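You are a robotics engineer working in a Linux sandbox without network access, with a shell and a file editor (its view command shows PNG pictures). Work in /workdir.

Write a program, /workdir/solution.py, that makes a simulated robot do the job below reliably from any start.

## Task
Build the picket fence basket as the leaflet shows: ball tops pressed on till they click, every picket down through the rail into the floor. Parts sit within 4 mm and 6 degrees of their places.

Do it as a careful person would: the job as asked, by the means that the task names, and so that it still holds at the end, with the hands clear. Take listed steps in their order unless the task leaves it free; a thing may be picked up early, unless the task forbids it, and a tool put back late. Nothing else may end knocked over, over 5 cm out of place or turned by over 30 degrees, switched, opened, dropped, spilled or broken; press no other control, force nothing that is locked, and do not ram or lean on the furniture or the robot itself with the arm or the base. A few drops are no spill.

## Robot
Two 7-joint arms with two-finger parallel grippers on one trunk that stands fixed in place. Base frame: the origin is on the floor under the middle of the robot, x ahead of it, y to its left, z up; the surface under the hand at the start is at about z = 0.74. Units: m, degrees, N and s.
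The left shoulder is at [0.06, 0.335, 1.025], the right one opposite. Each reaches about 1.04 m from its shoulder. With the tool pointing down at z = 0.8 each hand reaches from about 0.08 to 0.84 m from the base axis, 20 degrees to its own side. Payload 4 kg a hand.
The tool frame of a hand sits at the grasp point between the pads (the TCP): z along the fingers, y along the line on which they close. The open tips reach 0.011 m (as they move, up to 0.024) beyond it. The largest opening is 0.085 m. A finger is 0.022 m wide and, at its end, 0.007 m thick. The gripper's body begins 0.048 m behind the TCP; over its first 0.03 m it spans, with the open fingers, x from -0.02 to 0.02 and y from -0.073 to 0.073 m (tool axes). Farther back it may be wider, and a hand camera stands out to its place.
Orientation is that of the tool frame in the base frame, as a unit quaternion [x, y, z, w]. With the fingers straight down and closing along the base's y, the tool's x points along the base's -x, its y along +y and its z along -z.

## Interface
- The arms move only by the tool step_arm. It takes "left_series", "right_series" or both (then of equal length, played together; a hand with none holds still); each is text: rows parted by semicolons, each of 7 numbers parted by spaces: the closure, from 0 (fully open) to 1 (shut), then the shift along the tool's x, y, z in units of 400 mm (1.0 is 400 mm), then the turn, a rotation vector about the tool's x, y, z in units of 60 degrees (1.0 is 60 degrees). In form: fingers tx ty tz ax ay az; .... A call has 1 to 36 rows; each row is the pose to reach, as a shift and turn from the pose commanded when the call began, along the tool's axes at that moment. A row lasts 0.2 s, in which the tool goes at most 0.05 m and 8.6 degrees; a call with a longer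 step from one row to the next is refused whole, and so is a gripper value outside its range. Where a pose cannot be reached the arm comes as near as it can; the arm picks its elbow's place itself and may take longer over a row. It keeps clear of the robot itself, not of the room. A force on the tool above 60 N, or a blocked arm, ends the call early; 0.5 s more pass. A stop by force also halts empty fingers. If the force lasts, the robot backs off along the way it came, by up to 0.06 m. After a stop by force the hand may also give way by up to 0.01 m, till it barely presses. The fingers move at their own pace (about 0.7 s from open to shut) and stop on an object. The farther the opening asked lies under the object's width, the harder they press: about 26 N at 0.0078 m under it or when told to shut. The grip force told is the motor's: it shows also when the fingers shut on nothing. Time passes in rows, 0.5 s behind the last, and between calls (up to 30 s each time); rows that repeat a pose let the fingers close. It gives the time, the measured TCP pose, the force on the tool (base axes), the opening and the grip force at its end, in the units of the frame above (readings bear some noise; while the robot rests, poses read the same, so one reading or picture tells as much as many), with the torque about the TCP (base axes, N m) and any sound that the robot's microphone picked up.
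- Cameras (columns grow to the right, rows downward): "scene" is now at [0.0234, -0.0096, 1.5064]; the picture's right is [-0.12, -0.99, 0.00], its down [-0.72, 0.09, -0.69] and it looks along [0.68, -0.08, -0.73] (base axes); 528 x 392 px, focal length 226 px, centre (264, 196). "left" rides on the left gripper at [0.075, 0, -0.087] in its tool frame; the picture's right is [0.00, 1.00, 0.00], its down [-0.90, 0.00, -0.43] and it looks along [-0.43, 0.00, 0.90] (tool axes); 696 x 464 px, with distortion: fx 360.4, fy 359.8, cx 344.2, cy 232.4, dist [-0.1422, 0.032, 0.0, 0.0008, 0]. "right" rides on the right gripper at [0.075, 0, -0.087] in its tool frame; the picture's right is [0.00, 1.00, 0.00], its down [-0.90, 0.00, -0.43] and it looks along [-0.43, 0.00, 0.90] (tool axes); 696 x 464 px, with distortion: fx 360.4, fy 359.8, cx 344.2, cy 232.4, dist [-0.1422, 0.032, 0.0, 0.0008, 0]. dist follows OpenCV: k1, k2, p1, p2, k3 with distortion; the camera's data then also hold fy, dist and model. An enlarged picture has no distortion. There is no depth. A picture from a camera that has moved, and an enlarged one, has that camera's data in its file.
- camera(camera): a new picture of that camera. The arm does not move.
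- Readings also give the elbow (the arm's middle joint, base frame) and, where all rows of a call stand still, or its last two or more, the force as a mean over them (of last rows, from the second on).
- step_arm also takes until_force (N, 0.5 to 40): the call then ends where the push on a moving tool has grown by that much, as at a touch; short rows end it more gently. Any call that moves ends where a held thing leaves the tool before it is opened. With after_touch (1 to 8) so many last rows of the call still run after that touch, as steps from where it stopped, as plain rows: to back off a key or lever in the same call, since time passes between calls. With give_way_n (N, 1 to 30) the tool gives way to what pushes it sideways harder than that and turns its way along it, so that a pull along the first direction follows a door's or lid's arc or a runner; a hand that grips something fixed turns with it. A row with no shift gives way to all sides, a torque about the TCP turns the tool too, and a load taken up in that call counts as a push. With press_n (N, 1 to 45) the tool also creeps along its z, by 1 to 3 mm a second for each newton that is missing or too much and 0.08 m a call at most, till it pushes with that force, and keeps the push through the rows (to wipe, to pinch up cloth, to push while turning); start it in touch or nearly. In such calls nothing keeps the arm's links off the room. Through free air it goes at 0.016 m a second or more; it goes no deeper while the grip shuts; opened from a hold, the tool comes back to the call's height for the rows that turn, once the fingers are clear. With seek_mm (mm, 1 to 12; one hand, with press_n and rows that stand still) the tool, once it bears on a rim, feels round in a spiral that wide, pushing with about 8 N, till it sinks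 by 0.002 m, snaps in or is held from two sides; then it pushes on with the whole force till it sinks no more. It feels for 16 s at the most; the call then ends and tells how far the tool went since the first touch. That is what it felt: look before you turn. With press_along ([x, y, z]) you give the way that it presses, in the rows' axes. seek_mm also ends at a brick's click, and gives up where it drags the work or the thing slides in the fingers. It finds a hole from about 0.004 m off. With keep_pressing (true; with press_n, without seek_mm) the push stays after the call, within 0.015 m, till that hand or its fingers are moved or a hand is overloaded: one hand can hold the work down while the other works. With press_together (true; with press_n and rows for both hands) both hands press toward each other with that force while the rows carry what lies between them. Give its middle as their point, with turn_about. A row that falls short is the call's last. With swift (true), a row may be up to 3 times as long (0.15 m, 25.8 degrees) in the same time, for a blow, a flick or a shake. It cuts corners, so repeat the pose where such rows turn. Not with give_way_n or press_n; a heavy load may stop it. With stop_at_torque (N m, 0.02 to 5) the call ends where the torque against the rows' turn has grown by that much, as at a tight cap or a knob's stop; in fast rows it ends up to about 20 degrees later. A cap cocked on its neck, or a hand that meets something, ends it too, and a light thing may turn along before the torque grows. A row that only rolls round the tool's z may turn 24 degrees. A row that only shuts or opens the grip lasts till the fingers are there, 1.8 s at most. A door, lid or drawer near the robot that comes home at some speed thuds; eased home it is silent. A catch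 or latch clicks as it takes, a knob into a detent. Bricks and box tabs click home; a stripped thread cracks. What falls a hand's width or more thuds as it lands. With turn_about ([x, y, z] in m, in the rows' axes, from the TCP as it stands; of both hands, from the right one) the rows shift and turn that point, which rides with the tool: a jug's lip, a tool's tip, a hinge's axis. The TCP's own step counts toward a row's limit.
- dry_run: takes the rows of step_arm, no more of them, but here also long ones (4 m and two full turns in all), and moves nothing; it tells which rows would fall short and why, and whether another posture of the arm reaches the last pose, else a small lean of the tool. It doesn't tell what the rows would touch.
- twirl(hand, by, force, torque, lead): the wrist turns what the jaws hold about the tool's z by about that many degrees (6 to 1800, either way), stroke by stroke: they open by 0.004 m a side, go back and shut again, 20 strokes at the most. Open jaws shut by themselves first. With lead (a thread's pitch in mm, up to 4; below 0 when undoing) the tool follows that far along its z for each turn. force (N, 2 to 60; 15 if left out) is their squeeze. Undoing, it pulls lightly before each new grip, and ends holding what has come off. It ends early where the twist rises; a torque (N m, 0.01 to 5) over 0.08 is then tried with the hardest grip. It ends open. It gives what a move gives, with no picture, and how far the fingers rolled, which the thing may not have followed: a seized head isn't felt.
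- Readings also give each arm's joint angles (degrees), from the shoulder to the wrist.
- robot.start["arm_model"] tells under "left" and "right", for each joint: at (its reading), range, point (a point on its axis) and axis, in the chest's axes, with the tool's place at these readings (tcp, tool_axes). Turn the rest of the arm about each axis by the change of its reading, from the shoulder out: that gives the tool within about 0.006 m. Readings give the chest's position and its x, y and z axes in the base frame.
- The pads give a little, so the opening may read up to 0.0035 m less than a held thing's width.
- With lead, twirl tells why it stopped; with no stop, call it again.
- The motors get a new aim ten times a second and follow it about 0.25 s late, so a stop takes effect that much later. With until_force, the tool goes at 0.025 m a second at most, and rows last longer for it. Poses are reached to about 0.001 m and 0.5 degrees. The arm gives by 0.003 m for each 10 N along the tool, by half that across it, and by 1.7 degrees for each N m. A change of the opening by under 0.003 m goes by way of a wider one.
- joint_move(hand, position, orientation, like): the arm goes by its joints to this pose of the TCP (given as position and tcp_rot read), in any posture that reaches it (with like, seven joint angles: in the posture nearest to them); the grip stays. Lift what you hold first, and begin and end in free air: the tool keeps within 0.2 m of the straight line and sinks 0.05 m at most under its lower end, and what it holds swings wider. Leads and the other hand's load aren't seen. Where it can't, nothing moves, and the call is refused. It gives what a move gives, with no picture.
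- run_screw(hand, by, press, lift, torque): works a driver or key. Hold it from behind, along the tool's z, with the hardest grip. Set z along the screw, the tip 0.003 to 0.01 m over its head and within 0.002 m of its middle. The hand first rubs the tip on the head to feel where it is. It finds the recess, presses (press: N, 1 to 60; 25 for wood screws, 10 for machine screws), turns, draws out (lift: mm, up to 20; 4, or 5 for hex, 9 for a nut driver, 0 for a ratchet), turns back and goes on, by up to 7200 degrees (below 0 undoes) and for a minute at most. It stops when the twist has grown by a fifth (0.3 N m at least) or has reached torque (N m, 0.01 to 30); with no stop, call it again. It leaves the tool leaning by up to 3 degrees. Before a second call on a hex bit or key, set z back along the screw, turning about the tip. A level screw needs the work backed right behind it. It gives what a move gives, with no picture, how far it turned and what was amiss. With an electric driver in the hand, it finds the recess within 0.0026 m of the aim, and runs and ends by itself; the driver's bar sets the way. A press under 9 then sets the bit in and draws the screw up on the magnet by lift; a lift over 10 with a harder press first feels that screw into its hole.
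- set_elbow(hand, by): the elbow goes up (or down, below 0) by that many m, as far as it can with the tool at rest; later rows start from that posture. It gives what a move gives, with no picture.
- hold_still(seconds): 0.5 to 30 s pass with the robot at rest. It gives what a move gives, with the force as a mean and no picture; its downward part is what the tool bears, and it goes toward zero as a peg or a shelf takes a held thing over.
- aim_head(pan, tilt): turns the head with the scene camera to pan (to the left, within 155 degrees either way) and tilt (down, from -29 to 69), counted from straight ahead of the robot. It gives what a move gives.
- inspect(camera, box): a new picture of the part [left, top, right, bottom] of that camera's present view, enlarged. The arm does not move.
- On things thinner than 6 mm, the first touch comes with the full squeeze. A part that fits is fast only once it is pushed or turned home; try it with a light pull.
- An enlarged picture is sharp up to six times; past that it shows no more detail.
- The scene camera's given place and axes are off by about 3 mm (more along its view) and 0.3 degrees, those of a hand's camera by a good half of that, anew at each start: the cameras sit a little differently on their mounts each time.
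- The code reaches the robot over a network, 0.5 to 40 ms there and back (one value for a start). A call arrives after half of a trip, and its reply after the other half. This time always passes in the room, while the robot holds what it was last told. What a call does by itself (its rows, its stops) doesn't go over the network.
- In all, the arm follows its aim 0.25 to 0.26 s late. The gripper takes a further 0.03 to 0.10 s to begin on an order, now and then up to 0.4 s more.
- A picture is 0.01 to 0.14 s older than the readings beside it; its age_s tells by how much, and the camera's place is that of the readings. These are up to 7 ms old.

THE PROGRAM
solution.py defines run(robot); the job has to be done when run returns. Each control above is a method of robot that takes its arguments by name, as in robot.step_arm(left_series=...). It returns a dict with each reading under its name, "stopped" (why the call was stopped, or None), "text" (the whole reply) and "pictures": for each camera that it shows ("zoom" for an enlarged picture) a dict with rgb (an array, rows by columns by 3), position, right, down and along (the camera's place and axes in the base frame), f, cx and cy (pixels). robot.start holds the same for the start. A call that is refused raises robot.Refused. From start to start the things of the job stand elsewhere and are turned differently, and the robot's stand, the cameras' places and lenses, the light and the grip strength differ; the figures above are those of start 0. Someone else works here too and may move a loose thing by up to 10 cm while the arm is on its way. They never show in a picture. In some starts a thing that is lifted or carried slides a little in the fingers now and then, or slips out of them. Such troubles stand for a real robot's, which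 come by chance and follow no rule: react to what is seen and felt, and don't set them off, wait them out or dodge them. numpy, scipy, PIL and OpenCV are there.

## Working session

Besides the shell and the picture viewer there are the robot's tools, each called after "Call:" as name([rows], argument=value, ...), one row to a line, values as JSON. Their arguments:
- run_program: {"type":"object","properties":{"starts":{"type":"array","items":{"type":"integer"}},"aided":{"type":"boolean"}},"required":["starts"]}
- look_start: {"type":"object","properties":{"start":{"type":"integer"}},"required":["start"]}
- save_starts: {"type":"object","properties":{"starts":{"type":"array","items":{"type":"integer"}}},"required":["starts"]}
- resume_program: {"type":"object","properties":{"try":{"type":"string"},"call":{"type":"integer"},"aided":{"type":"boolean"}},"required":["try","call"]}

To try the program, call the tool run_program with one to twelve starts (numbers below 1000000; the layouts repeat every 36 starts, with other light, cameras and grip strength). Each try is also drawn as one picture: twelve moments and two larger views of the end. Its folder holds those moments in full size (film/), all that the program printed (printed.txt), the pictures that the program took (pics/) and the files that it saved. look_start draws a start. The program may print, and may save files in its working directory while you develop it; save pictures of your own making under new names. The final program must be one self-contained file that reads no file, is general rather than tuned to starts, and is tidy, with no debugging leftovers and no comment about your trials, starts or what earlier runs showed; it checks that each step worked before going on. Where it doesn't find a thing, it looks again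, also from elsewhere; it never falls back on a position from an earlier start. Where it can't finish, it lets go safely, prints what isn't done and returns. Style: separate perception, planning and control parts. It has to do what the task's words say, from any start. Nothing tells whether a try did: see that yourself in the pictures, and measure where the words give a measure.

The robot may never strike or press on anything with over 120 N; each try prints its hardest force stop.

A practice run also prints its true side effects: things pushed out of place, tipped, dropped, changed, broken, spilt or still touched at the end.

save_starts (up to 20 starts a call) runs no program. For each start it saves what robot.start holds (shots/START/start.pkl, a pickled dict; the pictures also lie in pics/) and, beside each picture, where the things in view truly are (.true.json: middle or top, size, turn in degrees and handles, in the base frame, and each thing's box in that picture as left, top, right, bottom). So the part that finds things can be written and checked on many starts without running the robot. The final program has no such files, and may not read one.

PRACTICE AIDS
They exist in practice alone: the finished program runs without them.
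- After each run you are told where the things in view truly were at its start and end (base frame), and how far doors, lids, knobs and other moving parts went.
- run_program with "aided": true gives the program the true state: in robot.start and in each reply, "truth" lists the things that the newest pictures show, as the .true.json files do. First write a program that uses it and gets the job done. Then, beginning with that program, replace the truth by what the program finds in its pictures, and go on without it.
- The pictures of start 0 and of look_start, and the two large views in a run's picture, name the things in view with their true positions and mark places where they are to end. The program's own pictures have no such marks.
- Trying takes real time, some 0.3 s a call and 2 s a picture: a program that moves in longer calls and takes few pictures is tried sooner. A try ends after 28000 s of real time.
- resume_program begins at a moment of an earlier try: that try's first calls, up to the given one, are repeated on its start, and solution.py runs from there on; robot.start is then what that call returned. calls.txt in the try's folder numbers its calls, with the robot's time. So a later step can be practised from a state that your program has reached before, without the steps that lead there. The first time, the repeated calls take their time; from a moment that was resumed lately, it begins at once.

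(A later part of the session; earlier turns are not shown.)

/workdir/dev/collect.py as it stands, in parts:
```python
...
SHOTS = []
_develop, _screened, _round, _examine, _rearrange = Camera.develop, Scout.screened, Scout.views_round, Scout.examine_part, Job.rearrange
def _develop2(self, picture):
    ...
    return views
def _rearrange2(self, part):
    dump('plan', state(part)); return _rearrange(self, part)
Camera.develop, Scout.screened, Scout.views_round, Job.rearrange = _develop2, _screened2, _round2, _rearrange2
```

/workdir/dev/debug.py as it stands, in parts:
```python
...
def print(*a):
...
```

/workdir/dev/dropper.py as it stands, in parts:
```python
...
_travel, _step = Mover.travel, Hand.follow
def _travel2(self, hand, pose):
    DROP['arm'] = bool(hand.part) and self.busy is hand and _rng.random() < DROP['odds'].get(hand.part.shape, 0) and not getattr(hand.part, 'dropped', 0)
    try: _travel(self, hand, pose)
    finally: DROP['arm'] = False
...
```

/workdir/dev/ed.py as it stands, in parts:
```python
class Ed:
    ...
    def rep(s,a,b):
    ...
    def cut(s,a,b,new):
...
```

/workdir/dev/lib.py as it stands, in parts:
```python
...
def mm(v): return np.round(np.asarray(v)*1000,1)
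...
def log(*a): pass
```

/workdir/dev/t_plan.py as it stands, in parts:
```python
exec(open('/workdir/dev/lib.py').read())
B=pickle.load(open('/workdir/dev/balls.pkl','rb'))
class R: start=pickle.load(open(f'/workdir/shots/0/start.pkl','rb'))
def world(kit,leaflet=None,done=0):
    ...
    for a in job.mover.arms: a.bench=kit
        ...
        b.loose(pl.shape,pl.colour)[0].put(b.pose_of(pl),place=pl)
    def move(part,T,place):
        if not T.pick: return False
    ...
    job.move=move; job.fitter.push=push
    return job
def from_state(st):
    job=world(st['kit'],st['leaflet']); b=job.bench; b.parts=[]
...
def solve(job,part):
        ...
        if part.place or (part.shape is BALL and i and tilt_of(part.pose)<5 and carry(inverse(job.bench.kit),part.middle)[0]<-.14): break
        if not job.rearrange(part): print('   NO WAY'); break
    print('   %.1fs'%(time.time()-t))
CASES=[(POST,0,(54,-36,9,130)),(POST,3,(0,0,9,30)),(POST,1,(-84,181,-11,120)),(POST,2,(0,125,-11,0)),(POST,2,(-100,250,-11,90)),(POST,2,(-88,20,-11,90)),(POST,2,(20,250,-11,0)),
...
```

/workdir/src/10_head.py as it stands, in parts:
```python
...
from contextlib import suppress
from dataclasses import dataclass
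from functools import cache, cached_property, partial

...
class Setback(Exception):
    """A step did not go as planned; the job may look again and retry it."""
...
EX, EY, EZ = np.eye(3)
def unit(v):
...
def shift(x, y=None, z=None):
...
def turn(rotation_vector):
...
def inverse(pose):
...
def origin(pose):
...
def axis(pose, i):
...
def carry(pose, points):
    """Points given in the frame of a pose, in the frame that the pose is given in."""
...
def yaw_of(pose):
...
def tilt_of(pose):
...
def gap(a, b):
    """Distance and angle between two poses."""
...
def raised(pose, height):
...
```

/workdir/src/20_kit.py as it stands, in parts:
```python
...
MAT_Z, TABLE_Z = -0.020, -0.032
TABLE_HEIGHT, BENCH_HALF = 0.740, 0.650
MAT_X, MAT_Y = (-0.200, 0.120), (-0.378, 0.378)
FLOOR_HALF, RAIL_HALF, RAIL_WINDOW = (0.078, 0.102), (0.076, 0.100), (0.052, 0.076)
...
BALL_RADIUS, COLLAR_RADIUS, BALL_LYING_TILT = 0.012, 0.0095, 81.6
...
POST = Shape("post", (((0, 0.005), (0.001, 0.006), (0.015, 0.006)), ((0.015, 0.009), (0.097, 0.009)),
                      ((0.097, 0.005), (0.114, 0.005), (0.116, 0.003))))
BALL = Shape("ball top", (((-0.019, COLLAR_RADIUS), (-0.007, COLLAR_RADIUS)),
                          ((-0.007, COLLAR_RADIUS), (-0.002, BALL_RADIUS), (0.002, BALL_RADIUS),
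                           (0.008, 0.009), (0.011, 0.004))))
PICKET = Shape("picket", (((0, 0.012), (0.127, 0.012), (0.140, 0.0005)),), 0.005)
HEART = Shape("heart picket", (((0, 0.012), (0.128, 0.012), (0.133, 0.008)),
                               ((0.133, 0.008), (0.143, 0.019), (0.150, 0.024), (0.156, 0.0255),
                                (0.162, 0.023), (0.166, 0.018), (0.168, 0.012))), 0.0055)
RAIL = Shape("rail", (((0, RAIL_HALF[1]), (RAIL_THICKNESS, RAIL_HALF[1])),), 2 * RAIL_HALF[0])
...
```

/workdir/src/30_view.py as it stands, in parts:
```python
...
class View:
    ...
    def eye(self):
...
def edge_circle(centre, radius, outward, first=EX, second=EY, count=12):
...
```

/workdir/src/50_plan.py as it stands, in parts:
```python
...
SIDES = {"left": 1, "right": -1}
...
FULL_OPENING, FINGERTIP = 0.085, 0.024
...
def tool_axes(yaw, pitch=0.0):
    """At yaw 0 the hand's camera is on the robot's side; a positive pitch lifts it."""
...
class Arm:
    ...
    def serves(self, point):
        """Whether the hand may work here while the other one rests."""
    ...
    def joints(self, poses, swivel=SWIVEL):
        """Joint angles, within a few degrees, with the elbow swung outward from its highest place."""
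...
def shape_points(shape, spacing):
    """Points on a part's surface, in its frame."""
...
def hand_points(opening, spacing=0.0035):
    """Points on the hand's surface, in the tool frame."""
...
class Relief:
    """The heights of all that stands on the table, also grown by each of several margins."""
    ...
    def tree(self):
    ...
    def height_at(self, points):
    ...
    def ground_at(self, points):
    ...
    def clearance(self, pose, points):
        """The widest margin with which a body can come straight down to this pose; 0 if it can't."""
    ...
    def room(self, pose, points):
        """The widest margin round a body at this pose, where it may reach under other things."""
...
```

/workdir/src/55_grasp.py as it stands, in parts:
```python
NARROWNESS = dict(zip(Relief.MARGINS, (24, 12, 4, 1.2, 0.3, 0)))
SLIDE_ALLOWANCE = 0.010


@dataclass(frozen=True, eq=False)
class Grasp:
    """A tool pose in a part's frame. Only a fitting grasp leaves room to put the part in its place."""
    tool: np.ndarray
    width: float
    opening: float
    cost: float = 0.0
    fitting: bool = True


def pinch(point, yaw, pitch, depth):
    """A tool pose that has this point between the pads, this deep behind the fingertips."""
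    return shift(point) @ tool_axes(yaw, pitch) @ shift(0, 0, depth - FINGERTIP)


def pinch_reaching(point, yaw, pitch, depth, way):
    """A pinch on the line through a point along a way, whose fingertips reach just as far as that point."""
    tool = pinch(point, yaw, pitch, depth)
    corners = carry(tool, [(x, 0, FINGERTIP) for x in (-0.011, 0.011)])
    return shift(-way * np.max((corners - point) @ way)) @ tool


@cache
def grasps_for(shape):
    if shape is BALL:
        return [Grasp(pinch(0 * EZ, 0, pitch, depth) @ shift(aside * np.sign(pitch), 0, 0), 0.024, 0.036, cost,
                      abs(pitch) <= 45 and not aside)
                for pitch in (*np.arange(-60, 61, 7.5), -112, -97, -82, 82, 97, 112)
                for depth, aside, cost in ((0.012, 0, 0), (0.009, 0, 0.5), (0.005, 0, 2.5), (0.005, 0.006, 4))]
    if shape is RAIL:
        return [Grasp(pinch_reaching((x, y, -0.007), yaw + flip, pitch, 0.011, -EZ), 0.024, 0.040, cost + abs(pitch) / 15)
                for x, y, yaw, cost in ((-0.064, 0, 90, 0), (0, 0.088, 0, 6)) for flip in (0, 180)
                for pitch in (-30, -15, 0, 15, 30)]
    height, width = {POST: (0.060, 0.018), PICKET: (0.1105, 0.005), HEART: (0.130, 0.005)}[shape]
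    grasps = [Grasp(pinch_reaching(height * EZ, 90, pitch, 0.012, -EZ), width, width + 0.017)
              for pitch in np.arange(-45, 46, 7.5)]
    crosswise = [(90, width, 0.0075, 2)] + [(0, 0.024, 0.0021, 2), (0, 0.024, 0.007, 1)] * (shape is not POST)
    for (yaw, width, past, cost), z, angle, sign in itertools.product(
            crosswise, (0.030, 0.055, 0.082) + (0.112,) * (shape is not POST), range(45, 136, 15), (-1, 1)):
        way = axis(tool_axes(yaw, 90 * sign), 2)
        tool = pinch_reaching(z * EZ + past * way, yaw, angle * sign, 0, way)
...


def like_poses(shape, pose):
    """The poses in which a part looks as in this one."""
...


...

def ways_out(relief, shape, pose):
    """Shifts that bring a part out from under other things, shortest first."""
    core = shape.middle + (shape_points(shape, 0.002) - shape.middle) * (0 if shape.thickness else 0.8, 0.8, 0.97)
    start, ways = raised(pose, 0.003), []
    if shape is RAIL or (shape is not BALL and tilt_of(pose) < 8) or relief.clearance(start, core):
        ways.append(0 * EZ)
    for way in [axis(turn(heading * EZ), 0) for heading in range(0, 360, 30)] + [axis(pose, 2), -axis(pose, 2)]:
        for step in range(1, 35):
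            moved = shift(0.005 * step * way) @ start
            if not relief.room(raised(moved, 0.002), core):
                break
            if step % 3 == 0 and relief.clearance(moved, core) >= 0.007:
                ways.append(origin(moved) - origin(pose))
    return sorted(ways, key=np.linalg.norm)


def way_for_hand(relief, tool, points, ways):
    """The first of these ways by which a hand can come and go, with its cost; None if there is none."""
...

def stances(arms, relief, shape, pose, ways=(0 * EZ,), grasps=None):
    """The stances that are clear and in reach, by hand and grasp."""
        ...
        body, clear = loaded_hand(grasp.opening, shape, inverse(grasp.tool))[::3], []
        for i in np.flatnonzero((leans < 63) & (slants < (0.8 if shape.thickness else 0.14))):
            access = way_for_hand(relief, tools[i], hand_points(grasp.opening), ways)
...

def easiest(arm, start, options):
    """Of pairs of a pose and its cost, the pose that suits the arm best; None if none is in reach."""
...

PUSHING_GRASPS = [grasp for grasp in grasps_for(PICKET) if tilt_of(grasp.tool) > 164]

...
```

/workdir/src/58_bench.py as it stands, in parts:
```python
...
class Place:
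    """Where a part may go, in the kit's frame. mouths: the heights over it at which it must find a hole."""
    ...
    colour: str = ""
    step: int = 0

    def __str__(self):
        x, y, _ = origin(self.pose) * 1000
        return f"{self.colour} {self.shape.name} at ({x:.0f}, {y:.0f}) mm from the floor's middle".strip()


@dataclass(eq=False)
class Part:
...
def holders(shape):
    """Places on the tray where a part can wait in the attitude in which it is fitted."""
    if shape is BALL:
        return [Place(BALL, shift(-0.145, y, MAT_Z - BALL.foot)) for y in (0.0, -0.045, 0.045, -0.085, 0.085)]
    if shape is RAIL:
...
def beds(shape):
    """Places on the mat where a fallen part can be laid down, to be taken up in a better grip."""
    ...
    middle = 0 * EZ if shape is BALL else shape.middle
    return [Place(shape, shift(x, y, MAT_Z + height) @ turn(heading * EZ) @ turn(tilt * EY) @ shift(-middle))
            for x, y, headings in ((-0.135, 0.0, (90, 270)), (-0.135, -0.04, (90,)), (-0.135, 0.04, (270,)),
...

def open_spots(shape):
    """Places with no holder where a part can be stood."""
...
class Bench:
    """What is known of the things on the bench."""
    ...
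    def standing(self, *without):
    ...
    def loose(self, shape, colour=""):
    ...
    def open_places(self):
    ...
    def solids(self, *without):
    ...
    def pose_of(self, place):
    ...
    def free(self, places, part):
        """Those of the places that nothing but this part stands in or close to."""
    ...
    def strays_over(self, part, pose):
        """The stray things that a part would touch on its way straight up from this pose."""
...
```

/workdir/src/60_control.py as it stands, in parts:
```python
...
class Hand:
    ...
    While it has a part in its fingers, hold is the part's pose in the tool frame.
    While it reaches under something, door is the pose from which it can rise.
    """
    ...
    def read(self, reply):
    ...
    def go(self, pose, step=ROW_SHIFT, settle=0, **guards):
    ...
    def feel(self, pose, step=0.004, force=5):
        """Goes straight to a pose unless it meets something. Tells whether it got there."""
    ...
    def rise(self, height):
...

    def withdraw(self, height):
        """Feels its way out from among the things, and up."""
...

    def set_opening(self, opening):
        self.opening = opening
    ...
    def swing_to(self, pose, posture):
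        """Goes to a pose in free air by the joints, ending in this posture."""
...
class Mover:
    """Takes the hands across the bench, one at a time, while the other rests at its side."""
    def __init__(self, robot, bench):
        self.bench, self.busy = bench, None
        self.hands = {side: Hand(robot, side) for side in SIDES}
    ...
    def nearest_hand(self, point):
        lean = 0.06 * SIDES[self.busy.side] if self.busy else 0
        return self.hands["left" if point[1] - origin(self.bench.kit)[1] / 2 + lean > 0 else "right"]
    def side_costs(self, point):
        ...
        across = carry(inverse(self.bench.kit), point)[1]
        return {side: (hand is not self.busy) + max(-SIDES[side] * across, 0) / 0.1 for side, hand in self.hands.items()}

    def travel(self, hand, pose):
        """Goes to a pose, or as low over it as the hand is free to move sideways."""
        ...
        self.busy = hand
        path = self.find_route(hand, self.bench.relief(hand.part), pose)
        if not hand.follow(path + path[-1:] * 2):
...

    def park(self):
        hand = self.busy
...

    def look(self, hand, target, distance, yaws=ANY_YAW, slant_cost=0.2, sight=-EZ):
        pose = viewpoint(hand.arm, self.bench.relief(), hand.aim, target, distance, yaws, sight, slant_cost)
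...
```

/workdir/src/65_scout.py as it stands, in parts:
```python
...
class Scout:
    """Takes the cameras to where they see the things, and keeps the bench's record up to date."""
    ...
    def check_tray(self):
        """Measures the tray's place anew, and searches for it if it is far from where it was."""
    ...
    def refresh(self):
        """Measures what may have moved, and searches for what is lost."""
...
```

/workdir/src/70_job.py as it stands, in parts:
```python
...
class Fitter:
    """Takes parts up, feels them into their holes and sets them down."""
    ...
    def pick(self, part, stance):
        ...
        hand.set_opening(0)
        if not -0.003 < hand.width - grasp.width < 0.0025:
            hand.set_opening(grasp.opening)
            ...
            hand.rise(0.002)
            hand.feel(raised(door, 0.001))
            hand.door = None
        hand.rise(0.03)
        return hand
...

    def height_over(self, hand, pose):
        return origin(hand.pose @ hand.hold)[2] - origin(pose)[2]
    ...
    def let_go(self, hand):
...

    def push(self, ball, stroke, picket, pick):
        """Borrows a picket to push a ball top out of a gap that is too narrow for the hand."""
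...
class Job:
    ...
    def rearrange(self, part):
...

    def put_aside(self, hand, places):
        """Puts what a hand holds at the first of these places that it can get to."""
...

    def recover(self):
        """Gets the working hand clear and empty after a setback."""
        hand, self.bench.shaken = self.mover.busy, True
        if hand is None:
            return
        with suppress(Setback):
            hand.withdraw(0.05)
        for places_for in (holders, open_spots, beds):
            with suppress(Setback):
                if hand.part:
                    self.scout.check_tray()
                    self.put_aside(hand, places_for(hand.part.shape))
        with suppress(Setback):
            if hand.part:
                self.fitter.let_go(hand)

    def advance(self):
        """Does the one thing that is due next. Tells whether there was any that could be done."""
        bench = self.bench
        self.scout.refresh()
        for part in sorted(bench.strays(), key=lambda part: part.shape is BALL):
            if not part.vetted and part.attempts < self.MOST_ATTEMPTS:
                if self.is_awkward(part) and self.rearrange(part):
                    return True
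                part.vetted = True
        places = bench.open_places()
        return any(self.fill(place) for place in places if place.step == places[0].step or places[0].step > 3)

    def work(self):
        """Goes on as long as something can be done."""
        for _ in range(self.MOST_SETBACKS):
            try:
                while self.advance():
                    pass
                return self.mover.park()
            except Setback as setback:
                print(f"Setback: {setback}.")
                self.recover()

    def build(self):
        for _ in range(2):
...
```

```bash
cd /workdir && python - <<'E'
exec(open('/workdir/dev/ed.py').read())
e=Ed('55_grasp.py')
e.cut('SLIDE_ALLOWANCE = 0.010','def pinch(point','''SLIDE_ALLOWANCE = 0.010

# A rough grasp lets the part turn as the fingers shut; only a fitting one leaves room to put it in its place.
ROUGH, FIRM, FITTING = range(3)


@dataclass(frozen=True, eq=False)
class Grasp:
    """A tool pose in a part's frame, with the part's width there and the opening in which to come."""
    tool: np.ndarray
    width: float
    opening: float
    cost: float = 0.0
    grade: int = FITTING

    def has_caught(self, width):
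        return abs(width - self.width) < (0.008 if self.grade == ROUGH else 0.003)


''')
e.cut('@cache\ndef grasps_for','def like_poses','''def ball_grasps():
    for pitch in (*np.arange(-60, 61, 7.5), -112, -97, -82, 82, 97, 112):
        for depth, aside, cost in ((0.012, 0, 0), (0.009, 0, 0.5), (0.005, 0, 2.5), (0.005, 0.006, 4)):
            yield Grasp(pinch(0 * EZ, 0, pitch, depth) @ shift(aside * np.sign(pitch), 0, 0), 0.024, 0.036, cost,
                        FITTING if abs(pitch) <= 45 and not aside else FIRM)
    lying = turn(BALL_LYING_TILT * EY)
    for yaw, pitch in itertools.product((30, 60, 90, 120, 150, 210, 240, 270, 300, 330), (-20, 0, 20)):
        tool = pinch_reaching(carry(lying, BALL.middle) - 0.009 * EZ, yaw, pitch, 0.009, -EZ)
        yield Grasp(inverse(lying) @ tool, 0.028, 0.042, 5, ROUGH)


def rail_grasps():
    for (x, y, yaw, cost), flip, pitch in itertools.product(((-0.064, 0, 90, 0), (0, 0.088, 0, 6)), (0, 180),
                                                            (-30, -15, 0, 15, 30)):
        for z, extra in ((-0.007, 0), (0.001, 4)):
            yield Grasp(pinch_reaching((x, y, z), yaw + flip, pitch, 0.011, -EZ), 0.024, 0.040,
                        cost + extra + abs(pitch) / 15)


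def stick_grasps(shape):
    """Pinches from the top end, and crosswise ones for a stick that has fallen."""
    width = shape.thickness or 0.018
    heights = {POST: (0.060, 0.080), PICKET: (0.1105, 0.118, 0.124), HEART: (0.130, 0.142)}[shape]
    for (rank, height), pitch in itertools.product(enumerate(heights), np.arange(-45, 46, 7.5)):
        yield Grasp(pinch_reaching(height * EZ, 90, pitch, 0.012, -EZ), width, width + 0.017, 4 * rank)
    if shape is POST:
        places, bites = (0.027, 0.042, 0.058, 0.084), [(90, width, 0.0075, 0.016, 1), (90, width, 0.003, 0.006, 4)]
    else:
        places, bites = (0.014, 0.035, 0.058, 0.082, 0.112), [
            (90, width, 0.0075, 0.016, 2), (0, 0.024, 0.007, 0.014, 1),
            (0, 0.024, 0.0021, 0.014, 2), (0, 0.024, 0.0021, 0.005, 4)]
    for (yaw, across, past, slack, cost), z, angle, sign in itertools.product(bites, places, range(45, 136, 15), (-1, 1)):
        way = axis(tool_axes(yaw, 90 * sign), 2)
        tool = pinch_reaching(z * EZ + past * way, yaw, angle * sign, 0, way)
        yield Grasp(raised(tool, -0.009 * np.cos(np.radians(angle))), across, across + slack, cost,
                    FITTING if shape is POST and angle <= 60 and z > 0.05 else FIRM)


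@cache
def grasps_for(shape):
    return list(ball_grasps() if shape is BALL else rail_grasps() if shape is RAIL else stick_grasps(shape))


''')
e.cut('def ways_out','def way_for_hand','''def ways_out(relief, shape, pose):
    """Shifts that bring a part out from under other things, shortest first."""
    core = shape.middle + (shape_points(shape, 0.002) - shape.middle) * (0 if shape.thickness else 0.8, 0.8, 0.88)
    start, ways = raised(pose, 0.003), []
    if shape is RAIL or (shape is not BALL and tilt_of(pose) < 12) or relief.clearance(start, core):
        ways.append(0 * EZ)
    for way in [axis(turn(heading * EZ), 0) for heading in range(0, 360, 45)] + [axis(pose, 2), -axis(pose, 2)]:
        for step in range(1, 25):
            moved = shift(0.005 * step * way) @ start
            if not relief.room(raised(moved, 0.002), core):
                break
            if step in (3, 6, 12, 24) and relief.clearance(moved, core) >= 0.007:
                ways.append(origin(moved) - origin(pose))
    return sorted(ways, key=np.linalg.norm)


''')
e.rep("(0.8 if shape.thickness else 0.14)","(0.8 if shape.thickness else 0.3 if grasp.grade > ROUGH else 0.1)")
e.cut('@dataclass\nclass Transfer','def easiest','''@dataclass
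class Transfer:
    """A pick and a put. With an offer, the part changes hands at that pose of the first hand.

    spin then turns the part's frame of the pick into that of the put.
    """
    cost: float = np.inf
    pick: Stance = None
    put: Stance = None
    offer: np.ndarray = None
    spin: np.ndarray = None


def cheapest(options):
    return min(options, key=lambda option: option.cost, default=Transfer())


def best_transfer(picks, puts, side_costs):
    return cheapest(Transfer(pick.cost + put.cost + abs(pick.roll - put.roll) / 120 + side_costs[pick.side], pick, put)
                    for key in picks if key in puts for pick in picks[key] for put in puts[key])


def handovers(arms, shape, pick, puts):
    """Transfers in which the other hand takes the part over, in the air above the bench's middle."""
    def effort(arm, tools, roll):
        from_its_side = (arm.sign * tools[:, 1, 2] < -0.35) & (tools[:, 2, 2] < -0.25)
        return np.where(from_its_side, arm.strain(tools) + np.abs(arm.joints(tools)[:, 6] - roll) / 120
                        + 2 * tools[:, 0, 2] ** 2 + 6 * (1 + tools[:, 2, 2]) ** 2, np.inf)

    giver, taker = sorted(arms, key=lambda arm: arm.side != pick.side)
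    offers = np.array([shift(0.47, 0.03 * giver.sign, TABLE_HEIGHT + 0.32) @ tool_axes(yaw, pitch)
                       for yaw in range(0, 360, 15) for pitch in range(-70, 71, 10)])
    giving = effort(giver, offers, pick.roll)
    offers, giving = offers[np.isfinite(giving)], giving[np.isfinite(giving)]
    first_hand = KDTree(carry(pick.grasp.tool, hand_points(pick.grasp.opening)))
    for put in [cheapest(options) for (side, _), options in puts.items() if side == taker.side and len(offers)]:
        for spin in like_poses(shape, np.eye(4))[::1 if shape.thickness else 3]:
            second_hand = carry(spin @ put.grasp.tool, hand_points(put.grasp.opening)[::3])
            if np.isinf(first_hand.query(second_hand, distance_upper_bound=0.012)[0]).all():
                costs = giving + effort(taker, offers @ inverse(pick.grasp.tool) @ spin @ put.grasp.tool, put.roll)
                if np.isfinite(costs.min()):
                    yield Transfer(pick.cost + put.cost + costs.min() + 2, pick, put, offers[np.argmin(costs)], spin)


def best_handover(arms, shape, picks, puts):
    best = Transfer()
    for pick in sorted(map(cheapest, picks.values()), key=lambda pick: pick.cost)[:40]:
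        if pick.cost + 6 < best.cost:
            best = cheapest([best, *handovers(arms, shape, pick, puts)])
    return best


''')
e.cut('PUSHING_GRASPS = ',None,'''PUSHING_GRASPS = [grasp for grasp in grasps_for(PICKET) if not grasp.cost and round(tilt_of(grasp.tool)) in (165, 180)]
PUSHING_HEIGHT = 0.002


def pushers(height, tips_easily):
    """Ways to push a thing along x, with the shut fingertips or with a held picket, from the origin on.

    Each is a grasp or None, the tool's pose, the points of the hand and its picket, and a cost.
    A thing that tips easily is best pushed at its foot, by a picket that leans back.
    """
    bare = [(None, tool_axes(yaw, pitch), abs(pitch) / 15 + 9 * tips_easily)
            for yaw in range(0, 360, 90) for pitch in (-30, -15, 0, 15, 30)]
    armed = [(grasp, turn(lean * EY) @ turn(flip * EZ) @ grasp.tool, 4 + abs(lean + 16) / 10 + 6 * tips_easily * (lean >= 0))
             for lean in (-32, -16, 0, 14) for flip in (0, 180) for grasp in PUSHING_GRASPS]
    for grasp, tool, cost in bare + armed:
        points = hand_points(0)[::2]
        if grasp:
            points = np.concatenate([points, carry(inverse(grasp.tool), shape_points(PICKET, 0.003))])
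        x, y, z = carry(tool, points).T
        low = z < z.min() + height - PUSHING_HEIGHT
        yield grasp, shift(-x[low].max(), -y[low].mean(), PUSHING_HEIGHT - z.min()) @ tool, points, cost


def free_pushes(relief, shape, pose):
    """For each way along which a part can slide on its level: the frame at its rear, and how far it may go."""
    body, middle = carry(pose, shape_points(shape, 0.003)), carry(pose, shape.middle)
    level = body[:, 2].min()
    core = middle + 0.94 * (body - middle)
    if shape is BALL:
        headings = yaw_of(relief.kit) + np.arange(0, 360, 7.5)
    else:
        headings = yaw_of(pose @ turn(-90 * EY)) + np.array([0, -8, 8, 180, 172, 188, 90, 270])
    for heading in headings:
        way, lengths = axis(turn(heading * EZ), 0), []
        for length in np.arange(0.01, 0.2, 0.01):
            end, moved = middle + length * way, core + length * way
            if (np.max(relief.height_at(moved) - moved[:, 2], initial=0, where=relief.height_at(moved) < level + 0.05) > 0.002
                    or relief.tree.query(moved, distance_upper_bound=0.002)[0].min() < 0.0012
                    or np.abs(relief.ground_at(end + edge_circle(0 * EZ, 0.0085, 1)[:, 0]) - level).max() > 0.003
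                    or np.max(relief.ground_at(moved)) > level + 0.003
                    or carry(inverse(relief.kit), end)[0] < MAT_X[0] - 0.022):
                break
            lengths.append(length)
        if lengths:
            rear = middle + (np.min((body - middle) @ way) - 0.003) * way
            yield shift(*rear[:2], level) @ turn(heading * EZ), np.array(lengths)


def plain_pinches(shape, pose):
    """A sample of the pinches that take a part from about above, each as a tool pose and an opening."""
    pinches = [(tool, grasp.opening) for grasp in grasps_for(shape) for tool in like_poses(shape, pose) @ grasp.tool
               if tilt_of(tool) > 148 and abs(tool[2, 1]) < 0.1]
    return [pinches[i] for i in np.random.default_rng(0).permutation(len(pinches))[:90]]


def pinching_cost(arms, relief, pinches, push):
    tools = shift(push) @ np.array([tool for tool, _ in pinches])
    in_reach = np.any([(arm.strain(tools) < 4) & arm.serves(origin(tools).mean(0)) for arm in arms], 0)
    costs = sorted(NARROWNESS.get(relief.clearance(tool, hand_points(opening)[::2]), 60) if reached else 60
                   for tool, (_, opening), reached in zip(tools, pinches, in_reach))
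    return 0.8 * costs[0] + 0.2 * np.mean(costs[:20]) if costs[0] < 10 else np.inf


@dataclass
class Stroke:
    """A push from the tool pose start, with the fingertips or with a picket held in this grasp."""
    cost: float
    side: str
    grasp: Grasp
    start: np.ndarray
    push: np.ndarray


def strokes(arms, relief, shape, pose):
    """Strokes that push a part to where a hand can take it, best first."""
    found, pinches = [], plain_pinches(shape, pose)
    tools = list(pushers(np.ptp(carry(pose, shape_points(shape, 0.003))[:, 2]), tilt_of(pose) < 20))
    for rear, lengths in free_pushes(relief, shape, pose) if pinches else ():
        pushes = lengths[:, None] * axis(rear, 0)
        ends = lengths / 0.04 + [pinching_cost(arms, relief, pinches, push) for push in pushes]
        for grasp, tool, points, cost in tools if np.isfinite(ends.min()) else ():
            track = np.array([shift(push) @ rear @ tool for push in (0 * EX, *pushes)])
            margins = list(itertools.takewhile(bool, (relief.clearance(step, points) for step in track)))
            narrow = np.array([NARROWNESS[margin] / 2 for margin in margins] + [np.inf] * (len(track) - len(margins)))
            for arm in arms if len(margins) > 1 else ():
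                strain = np.maximum(arm.strain(track), arm.strain(raised(track, 0.18 if grasp else 0.1)))
                effort = np.maximum.accumulate(np.where(list(map(arm.serves, origin(track))), narrow + strain, np.inf))
                costs = cost + ends + effort[1:]
                found.append(Stroke(costs.min(), arm.side, grasp, track[0], pushes[np.argmin(costs)]))
    return sorted((stroke for stroke in found if np.isfinite(stroke.cost)), key=lambda stroke: stroke.cost)


''')
e=Ed('58_bench.py')
e.rep('''    step: int = 0

''','''    step: int = 0

    @property
    def grade(self):
        """The least grade of grasp with which a part can be put here."""
        return FITTING if self.step else FIRM if tilt_of(self.pose) < 5 else ROUGH

''')
e.rep('''[Place(BALL, shift(-0.145, y, MAT_Z - BALL.foot)) for y in (0.0, -0.045, 0.045, -0.085, 0.085)]''','''[Place(BALL, shift(x, y, MAT_Z - BALL.foot))
                for x, y in ((-0.145, 0), (-0.145, -0.045), (-0.145, 0.045), (-0.145, -0.085), (-0.145, 0.085), (0, 0.25))]''')
e.cut('''    return [Place(shape, shift(x, y, MAT_Z + height)''','def open_spots','''    spots = [(-0.155, y, heading) for y in (0, -0.05, 0.05) for heading in (90, 270, 60, 120, 240, 300)]
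    spots += [(0, 0.25, heading) for heading in (0, 180, 30, 150, 210, 330)]
    return [Place(shape, shift(x, y, MAT_Z + height) @ turn(heading * EZ) @ turn(tilt * EY) @ shift(-middle))
            for x, y, heading in spots if shape is not RAIL]


''')
open('src/59_planner.py','w').write('''@dataclass
class Plan:
    """What to do with a part: a transfer to a place, or a stroke, perhaps with a picket taken by this pick."""
    cost: float = np.inf
    part: Part = None
    transfer: Transfer = None
    place: Place = None
    stroke: Stroke = None
    picket: Part = None
    pick: Stance = None


class Planner:
    """Finds the cheapest way to get a part to where it should go."""

    EASY, HANDY = 16, 5

    def __init__(self, bench, arms, side_costs):
        self.bench, self.arms, self.side_costs = bench, arms, side_costs

    def picks(self, part, relief, pose, grade=ROUGH):
        grasps = [grasp for grasp in grasps_for(part.shape) if grasp.grade >= grade and grasp not in part.failed_grasps]
        if part.place or pose is not part.pose:
            return stances(self.arms, relief, part.shape, pose, grasps=grasps)
        ways = ways_out(relief, part.shape, pose)
        return stances(self.arms, relief, part.shape, pose, ways[:1], grasps) or stances(
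            self.arms, relief, part.shape, pose, ways[1:], grasps)

    def transfer(self, part, relief, picks, places):
        """The best way to bring a part to one of these places without letting go of it."""
        plans, side_costs = [Plan()], self.side_costs(part.middle)
        for place in places:
            puts = stances(self.arms, relief, part.shape, self.bench.pose_of(place),
                           grasps=list(dict.fromkeys(grasp for _, grasp in picks if grasp.grade >= place.grade)))
            transfer = best_transfer(picks, puts, side_costs)
            plans.append(Plan(transfer.cost + 3 * (not place.step), part, transfer, place))
        return cheapest(plans)

    def handover(self, part, relief, picks, places):
        plans = [Plan()]
        grasps = [grasp for grasp in grasps_for(part.shape) if grasp.grade == FITTING and tilt_of(grasp.tool) > 149]
        for place in places if picks and part.shape not in (BALL, RAIL) else ():
            puts = stances(self.arms, relief, part.shape, self.bench.pose_of(place), grasps=grasps)
            transfer = best_handover(self.arms, part.shape, picks, puts)
            plans.append(Plan(transfer.cost + 3 * (not place.step), part, transfer, place))
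            if transfer.cost < self.EASY:
                break
        return cheapest(plans)

    def finish(self, part, relief, picks, places):
        plan = self.transfer(part, relief, picks, places)
        return plan if plan.cost < 10 else cheapest([plan, self.handover(part, relief, picks, places)])

    def detour(self, part, relief, picks, places):
        """The best way to lay a fallen part down where a hand gets a better grip of it."""
        plans = [Plan()]
        firsts = [self.transfer(part, relief, picks, [bed]) for bed in self.bench.free(beds(part.shape), part)]
        for first in sorted(firsts, key=lambda plan: plan.cost):
            if first.cost + 8 < cheapest(plans).cost:
                again = self.picks(part, relief, self.bench.pose_of(first.place), FIRM)
                plans.append(replace(first, cost=first.cost + self.finish(part, relief, again, places).cost * 0.7))
        return cheapest(plans)

    def push(self, part, relief):
        """The best way to push a part out of a gap that is too narrow for the hand."""
        bench, found = self.bench, strokes(self.arms, relief, part.shape, part.pose)[:40]
        plans = [Plan()] + [Plan(stroke.cost + 14, part, stroke=stroke) for stroke in found if not stroke.grasp]
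        armed = [stroke for stroke in found if stroke.grasp]
        for picket in [other for other in bench.standing() if armed and other.shape is PICKET and other.place]:
            picks = stances(self.arms, bench.relief(picket), PICKET, picket.pose, grasps=PUSHING_GRASPS)
            for stroke, arm in itertools.product(armed, self.arms):
                plans += [Plan(stroke.cost + 14 + pick.cost + abs(pick.roll - arm.joints(stroke.start)[6]) / 120
                               + 5 * picket.fitted, part, stroke=stroke, picket=picket, pick=pick)
                          for pick in picks.get((arm.side, stroke.grasp), ()) if arm.side == stroke.side]
        return cheapest(plans)

    def fit(self, part, place):
        """The best way to take a part straight to its place."""
        relief = self.bench.relief(part)
        return self.transfer(part, relief, self.picks(part, relief, part.pose, FITTING), [place])

    def retrieve(self, part, places):
        """The best next step to bring a stray part to one of these places or to a holder."""
        relief, places = self.bench.relief(part), places + self.bench.free(holders(part.shape), part)
        picks = self.picks(part, relief, part.pose)
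        plan = self.finish(part, relief, picks, places)
        if plan.cost > self.EASY and picks and tilt_of(part.pose) > 20:
            plan = cheapest([plan, self.detour(part, relief, picks, places)])
        if plan.cost > 2 * self.EASY and (part.shape is BALL or tilt_of(part.pose) > 80):
            plan = cheapest([plan, self.push(part, relief)])
        return plan

    def is_awkward(self, ball):
        """Whether a ball top is in the way, or would be hard to get at once the basket's frame stands."""
        bench = self.bench
        frame = [(place.shape, bench.pose_of(place)) for place in bench.places if place.step < 5]
        others = [(shape, pose) for shape, pose in bench.solids(ball) if shape not in (POST, RAIL)]
        found = stances(self.arms, Relief(bench.kit, bench.leaflet, frame + others), BALL, ball.pose,
                        grasps=[grasp for grasp in grasps_for(BALL) if grasp.grade == FITTING])
        by_rail = any(np.linalg.norm(carry(inverse(rail.pose), origin(ball.pose)) + RAIL_HALF[0] * EX) < 0.06
                      for rail in bench.loose(RAIL))
        log("gather", mm(carry(inverse(bench.kit), origin(ball.pose))), cheapest(itertools.chain(*found.values())).cost, by_rail)
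        return cheapest(itertools.chain(*found.values())).cost > self.HANDY or by_rail or tilt_of(ball.pose) > 20


''')
Ed('10_head.py').rep("import dataclass","import dataclass, replace").rep(", partial","")
e=Ed('60_control.py')
e.cut('    def withdraw(self','    def set_opening','''    def withdraw(self):
        if self.door is not None:
            self.feel(self.door, 0.005)
        self.door = None

''')
e.rep("While it reaches under something, door is the pose from which it can rise.","While it reaches under something or to the other hand, door is the pose from which it is free to rise.")
e.rep("self.bench, self.busy = bench, None","self.bench, self.working = bench, []")
e.rep("lean = 0.06 * SIDES[self.busy.side] if self.busy else 0","lean = 0.06 * sum(hand.arm.sign for hand in self.working)")
e.rep("(hand is not self.busy)","(hand not in self.working)")
e.cut('    def travel(self','        path = self.find_route','''    def travel(self, hand, pose, alone=True):
        """Goes to a pose, or as low over it as the hand is free to move sideways."""
        hand.withdraw()
        if alone:
            self.park(but=hand)
        if hand not in self.working:
            self.working.append(hand)
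''')
e.cut('    def park(self','    def look','''    def park(self, but=None):
        for hand in sorted(self.working, key=lambda hand: hand.part is not None):
            if hand is not but:
                rest = hand.arm.rest
                self.travel(hand, rest, alone=False)
                if np.abs(hand.joints - hand.arm.joints(rest)).max() > 30:
                    hand.swing_to(rest, hand.arm.joints(rest))
                self.working.remove(hand)

''')
e=Ed('70_job.py')
e.rep("if not -0.003 < hand.width - grasp.width < 0.0025:","if not grasp.has_caught(hand.width):")
e.rep('''            hand.feel(raised(door, 0.001))
            hand.door = None
''','''            hand.withdraw()
''')
e.rep('''    def height_over(self''','''    def hand_over(self, giver, transfer):
        """Passes the held part to the other hand, and gives that hand."""
        taker, grasp = self.mover.hands[transfer.put.side], transfer.put.grasp
        self.mover.travel(giver, transfer.offer)
        pose = giver.pose @ giver.hold @ transfer.spin
        door = pose @ shift(0, 0, 0.08) @ grasp.tool
        taker.opening = grasp.opening
        self.mover.travel(taker, shift(0.08 * taker.arm.sign * EY) @ door, alone=False)
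        taker.go(door, 0.02)
        taker.door = door
        taker.feel(pose @ grasp.tool, 0.005, 4)
        taker.set_opening(0)
        log("HANDOVER", mm(origin(inverse(pose @ grasp.tool) @ taker.pose)), taker.width)
        if not grasp.has_caught(taker.width) or gap(taker.pose, pose @ grasp.tool)[0] > 0.01:
            taker.set_opening(grasp.opening)
            raise Setback(f"the other hand missed the {giver.part}")
        taker.part, taker.grasp, taker.hold, taker.door = giver.part, grasp, inverse(grasp.tool), None
        taker.hold[[0, 2], 3] += origin(inverse(taker.pose) @ pose @ grasp.tool)[[0, 2]]
        giver.part, giver.door = None, giver.aim @ shift(0, 0, -0.05)
        giver.set_opening(giver.grasp.width + 0.016)
        return taker

    def height_over(self''')
e.cut('    def push(self','    def put_aside','''    def push(self, hand, part, stroke):
        """Feels for the ground behind a part and pushes it along."""
        self.mover.travel(hand, raised(stroke.start, 0.03))
        part.state, self.bench.shaken = "unsure", True
        ground = raised(stroke.start, -PUSHING_HEIGHT)
        touched = not (hand.feel(raised(ground, 0.026), 0.005, 3) and hand.feel(raised(ground, -0.005), 0.002, 3))
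        early = origin(hand.pose)[2] - origin(ground)[2] if touched else 0
        log("pusher early", mm(early), touched)
        if early < 0.024:
            hand.go(raised(stroke.start, early), 0.004)
            hand.feel(shift(stroke.push) @ hand.aim, 0.005, 3)
            part.put(shift((origin(hand.aim) - origin(stroke.start)) * (1, 1, 0)) @ part.pose, "unsure")
            hand.feel(shift(-0.008 * unit(stroke.push)) @ hand.aim)

    def carry_out(self, plan):
        plan.part.attempts += 1
        log("PLAN", describe(plan))
        if plan.transfer:
            hand = self.pick(plan.part, plan.transfer.pick)
            if plan.transfer.offer is not None:
                hand = self.hand_over(hand, plan.transfer)
            self.put(hand, plan.transfer.put.pose, plan.place)
        elif plan.picket:
            hand = self.pick(plan.picket, plan.pick)
            self.push(hand, plan.part, plan.stroke)
            self.put(hand, plan.pick.pose, plan.picket.place)
        else:
            hand = self.mover.hands[plan.stroke.side]
            hand.opening = 0
            self.push(hand, plan.part, plan.stroke)


class Job:
    """Works through the leaflet. After each setback it looks again and carries on from what it sees."""

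    MOST_ATTEMPTS, MOST_SETBACKS = 12, 20

    def __init__(self, robot):
        self.bench = Bench()
        self.mover = Mover(robot, self.bench)
        self.scout = Scout(robot, self.bench, self.mover)
        self.fitter = Fitter(self.bench, self.mover, self.scout)
        self.planner = Planner(self.bench, self.mover.arms, self.mover.side_costs)

''')
e.cut('    def recover(self','    def work(self','''    def recover(self):
        """Gets the hands clear and empty after a setback."""
        self.bench.shaken = True
        for hand in self.mover.working[-1:]:
            with suppress(Setback):
                hand.withdraw()
                hand.feel(raised(hand.aim, 0.05), 0.005, 15)
        for hand in self.mover.hands.values():
            for places_for in (holders, beds, open_spots):
                with suppress(Setback):
                    if hand.part:
                        self.scout.check_tray()
                        self.put_aside(hand, places_for(hand.part.shape))
            with suppress(Setback):
                if hand.part:
                    self.fitter.let_go(hand)

    def places_for(self, part, step):
        return [place for place in self.bench.open_places()
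                if (place.step, place.shape, place.colour) == (step, part.shape, part.colour)
                and not self.bench.strays_over(part, self.bench.pose_of(place))]

    def plans(self):
        """What could be done next, in the order of preference. Nothing goes on before posts and rail stand."""
        bench, planner = self.bench, self.planner
        steps = sorted({place.step for place in bench.open_places()})
        parts = [part for part in bench.standing() if not part.fitted and part.attempts < self.MOST_ATTEMPTS]
        for part in sorted(parts, key=lambda part: part.shape is BALL):
            if not (part.place or part.vetted):
                if part.shape is not BALL or (steps[0] < 4 and planner.is_awkward(part)):
                    yield planner.retrieve(part, self.places_for(part, steps[0]))
                part.vetted = True
        for step in steps[:1] if steps and steps[0] < 4 else steps:
            due, hard = {part: self.places_for(part, step) for part in parts}, []
            for place in bench.open_places():
                hard.append(cheapest(planner.fit(part, place) for part in parts if place in due[part]))
                if hard[-1].cost < planner.EASY:
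                    yield hard[-1]
            yield cheapest(hard + [planner.retrieve(part, due[part]) for part in parts if due[part] and not part.place])

    def advance(self):
        """Does the one thing that is due next. Tells whether there was any that could be done."""
        self.scout.refresh()
        plan = next((plan for plan in self.plans() if np.isfinite(plan.cost)), None)
        if plan:
            self.fitter.carry_out(plan)
        return plan is not None

''')
D='''
def describe(plan):
    if not np.isfinite(plan.cost): return 'NO WAY'
    if plan.stroke: return '%s %.1f PUSH %s %s with %s lean %.0f' % (plan.part, plan.cost, plan.stroke.side, mm(plan.stroke.push), plan.picket, 180 - tilt_of(plan.stroke.start))
    T = plan.transfer
    return '%s %.1f %s%s -> %s step %d tilt %.0f; %.1f+%.1f lean %.0f %.0f g %s way %s' % (plan.part, plan.cost, T.pick.side, ' HANDOVER' * (T.offer is not None), mm(origin(plan.place.pose)[:2]), plan.place.step, tilt_of(plan.place.pose), T.pick.cost, T.put.cost, 180 - tilt_of(T.pick.tool), 180 - tilt_of(T.put.tool), mm(carry(T.pick.grasp.tool, FINGERTIP * EZ)), mm(T.pick.way_out) if T.pick.way_out.any() else 0)
'''
open('dev/lib.py','a').write(D); open('dev/debug.py','a').write(D)
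s=open('dev/t_plan.py').read()
s=s[:s.index("    def move(part")]+s[s.index("    return job\n"):]
s=s.replace('''        if not job.rearrange(part): print('   NO WAY'); break''','''        step=next(p.step for p in job.bench.places if (p.shape,p.colour)==(part.shape,part.colour))
        plan=job.planner.retrieve(part,job.places_for(part,step)); print('   ',describe(plan))
        if plan.transfer: part.put(plan.transfer.put.pose,'known',plan.place if plan.place.mouths else None)
        elif plan.stroke: part.put(shift(plan.stroke.push)@part.pose)
        else: break''').replace("    print('   %.1fs'%(time.time()-t))","    if time.time()-t>20: print('   %.0fs'%(time.time()-t))")
open('dev/t_plan.py','w').write(s)
s=open('dev/collect.py').read()
s=s.replace("Job.rearrange","Planner.retrieve").replace("def _rearrange2(self, part):","def _rearrange2(self, part, places):").replace("_rearrange(self, part)","_rearrange(self, part, places)")
open('dev/collect.py','w').write(s)
s=open('dev/dropper.py').read()
s=s.replace("hand, pose):","hand, pose, alone=True):").replace("self.busy is hand","alone").replace("_travel(self, hand, pose)","_travel(self, hand, pose, alone)")
open('dev/dropper.py','w').write(s)
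E
python dev/lint.py | head -2; cd dev; export OMP_NUM_THREADS=1; (timeout 560 python -u t_plan.py $(seq 0 17) > /tmp/a.txt 2>&1 &  timeout 560 python -u t_plan.py $(seq 18 28) > /tmp/b.txt 2>&1; wait); cat /tmp/a.txt /tmp/b.txt
```

```text
undefined {'mm', 'log', 'describe'}
unused ['run']
== 0 post 0 (54, -36, 9, 130)
    post 6.6 right HANDOVER -> [ 64. -88.] step 2 tilt 0; 2.6+0.0 lean 15 0 g [ 0.   4.7 29.3] way 0
== 1 post 3 (0, 0, 9, 30)
    post 5.3 left HANDOVER -> [-64.  88.] step 2 tilt 0; 1.0+0.1 lean 0 8 g [-0.  -7.5 27. ] way 0
== 2 post 1 (-84, 181, -11, 120)
    post 23.2 left -> [-184.   -50.2] step 0 tilt 90; 10.2+5.4 lean 33 30 g [-0.  -2.5 88.5] way 0
    post 5.1 left HANDOVER -> [64. 88.] step 2 tilt 0; 1.0+0.1 lean 0 8 g [ 0.   7.5 27. ] way 0
== 3 post 2 (0, 125, -11, 0)
    post 16.9 PUSH left [-70.   0.   0.] with None lean 0
    post 5.3 left HANDOVER -> [-64. -88.] step 2 tilt 0; 1.3+0.1 lean 0 8 g [-0.  -7.5 27. ] way 0
== 4 post 2 (-100, 250, -11, 90)
    post 18.1 PUSH left [  0. 120.   0.] with None lean 0
    post 14.0 left HANDOVER -> [-64. -88.] step 2 tilt 0; 5.0+4.0 lean 0 0 g [ 0.   7.5 58. ] way 0
== 5 post 2 (-88, 20, -11, 90)
    NO WAY
== 6 post 2 (20, 250, -11, 0)
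    NO WAY
== 7 pink picket 9 (25, -130, -17.5, 0)
    pink picket 26.4 PUSH right [-190.    0.    0.] with white picket lean 0
    pink picket 8.3 left HANDOVER -> [64. 43.] step 6 tilt 0; 2.2+1.3 lean 0 8 g [-7.  0. 14.] way 0
== 8 white picket 9 (3, -123, -17.5, 184)
    white picket 27.8 PUSH right [99.8  7.   0. ] with pink picket lean 16
    white picket 5.9 right HANDOVER -> [21. 88.] step 5 tilt 0; 1.0+1.2 lean 0 0 g [ 7.  0. 14.] way 0
== 9 pink picket 15 (3, -123, -17.5, 184)
    pink picket 27.9 PUSH right [99.8  7.   0. ] with pink picket lean 16
    pink picket 6.2 right HANDOVER -> [ 64. -43.] step 6 tilt 0; 1.0+1.2 lean 0 0 g [ 7.  0. 14.] way 0
== 10 pink picket 9 (-25, 73, 69, 90, 9)
    pink picket 3.3 left -> [-64. -43.] step 6 tilt 0; 0.6+1.2 lean 9 0 g [  0.    0.  110.5] way 0
== 11 white picket 10 (22, -105, 50, 90, 6)
    white picket 9.4 right -> [-21. -88.] step 5 tilt 0; 4.4+4.0 lean 6 0 g [  0.   0. 118.] way 0
== 12 white picket 11 (-5, -169, 54, 180, 43)
    white picket 22.2 right -> [-120.   -10.6] step 0 tilt 90; 6.0+6.5 lean 17 30 g [  1.5   0.  107.5] way [15.  0.  3.]
    white picket 6.7 left HANDOVER -> [64.  0.] step 5 tilt 0; 1.3+1.2 lean 0 0 g [ 7.  0. 82.] way 0
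== 13 white picket 10 (-95, -220, -17.5, 90)
    white picket 21.3 PUSH right [ -0. -90.   0.] with pink picket lean 16
    white picket 6.9 right HANDOVER -> [-21.  88.] step 5 tilt 0; 2.0+1.2 lean 0 0 g [-2.1  0.  14. ] way 0
== 14 pink picket 10 (-140, -60, -17.5, 45)
    pink picket 8.1 left HANDOVER -> [64. 43.] step 6 tilt 0; 2.0+1.3 lean 0 8 g [ 2.1  0.  35. ] way 0
== 15 white picket 10 (0, 0, 2.5, 90)
    NO WAY
== 16 pink picket 14 (-95, -170, 5.5, 0)
    NO WAY
== 17 pink picket 12 (-120, -120, -17.5, 180)
    pink picket 11.4 left HANDOVER -> [64. 43.] step 6 tilt 0; 6.0+1.7 lean 0 8 g [ 2.1  0.  58. ] way 0
== 18 pink picket 12 (-120, -120, -17.5, 0)
    pink picket 8.3 right HANDOVER -> [64. 43.] step 6 tilt 0; 2.3+1.2 lean 0 0 g [-2.1  0.  14. ] way 0
== 19 red heart picket 18 (-130, -50, -17.5, 60)
    red heart picket 6.8 left HANDOVER -> [-64.   0.] step 6 tilt 0; 2.3+0.0 lean 0 0 g [ 2.1  0.  35. ] way 0
== 20 pink picket 12 (10, 0, 52, 0, 45)
    pink picket 7.7 right HANDOVER -> [64. 43.] step 6 tilt 0; 2.0+1.2 lean 15 0 g [ 1.5  0.  53.5] way 0
== 21 pink picket 12 (-105, -60, 45, 0, 22)
    pink picket 7.2 left HANDOVER -> [64. 43.] step 6 tilt 0; 1.8+1.6 lean 23 15 g [-0.8  0.   7.6] way 0
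== 22 ball top 6 (0, 0, 12, 40, 81.6)
    ball top 27.3 left -> [  0. 250.] step 0 tilt 82; 9.0+5.0 lean 0 0 g [ 8.9  0.  -5.3] way 0
    ball top 12.9 left -> [-64. -88.] step 4 tilt 0; 5.9+5.2 lean 44 38 g [-3.  0. -4.] way 0
== 23 ball top 6 (-40, 50, 12, 40, 81.6)
    NO WAY
== 24 ball top 6 (40, -50, 19, 0, 0)
    NO WAY
== 25 ball top 6 (-95, 40, -8, 140, 81.6)
    NO WAY
== 26 ball top 6 (10, 120, -8, 0, 81.6)
    ball top 27.4 left -> [  0. 250.] step 0 tilt 82; 9.2+5.0 lean 10 5 g [ 5.2  3.1 -4.8] way 0
    ball top 13.0 left -> [64. 88.] step 4 tilt 0; 4.6+6.5 lean 37 45 g [-3.5  0.  -3.5] way 0
== 27 ball top 6 (10, -120, -8, 0, 81.6)
    ball top 26.2 PUSH right [-190.    0.    0.] with pink picket lean 22
    ball top 15.3 right -> [-155.  -50.] step 0 tilt 82; 0.8+0.8 lean 0 0 g [-8.9  0.  -1.3] way 0
    ball top 12.7 right -> [64. 88.] step 4 tilt 0; 4.9+6.0 lean 37 45 g [-3.5  0.  -3.5] way 0
== 28 ball top 6 (100, 0, -8, 90, 81.6)
    ball top 25.0 left -> [-155.  -50.] step 0 tilt 82; 6.4+5.5 lean 10 5 g [ 5.2 -3.1 -4.8] way 0
    ball top 12.1 right -> [64. 88.] step 4 tilt 0; 5.6+5.0 lean 44 38 g [-3.  0. -4.] way 0
```

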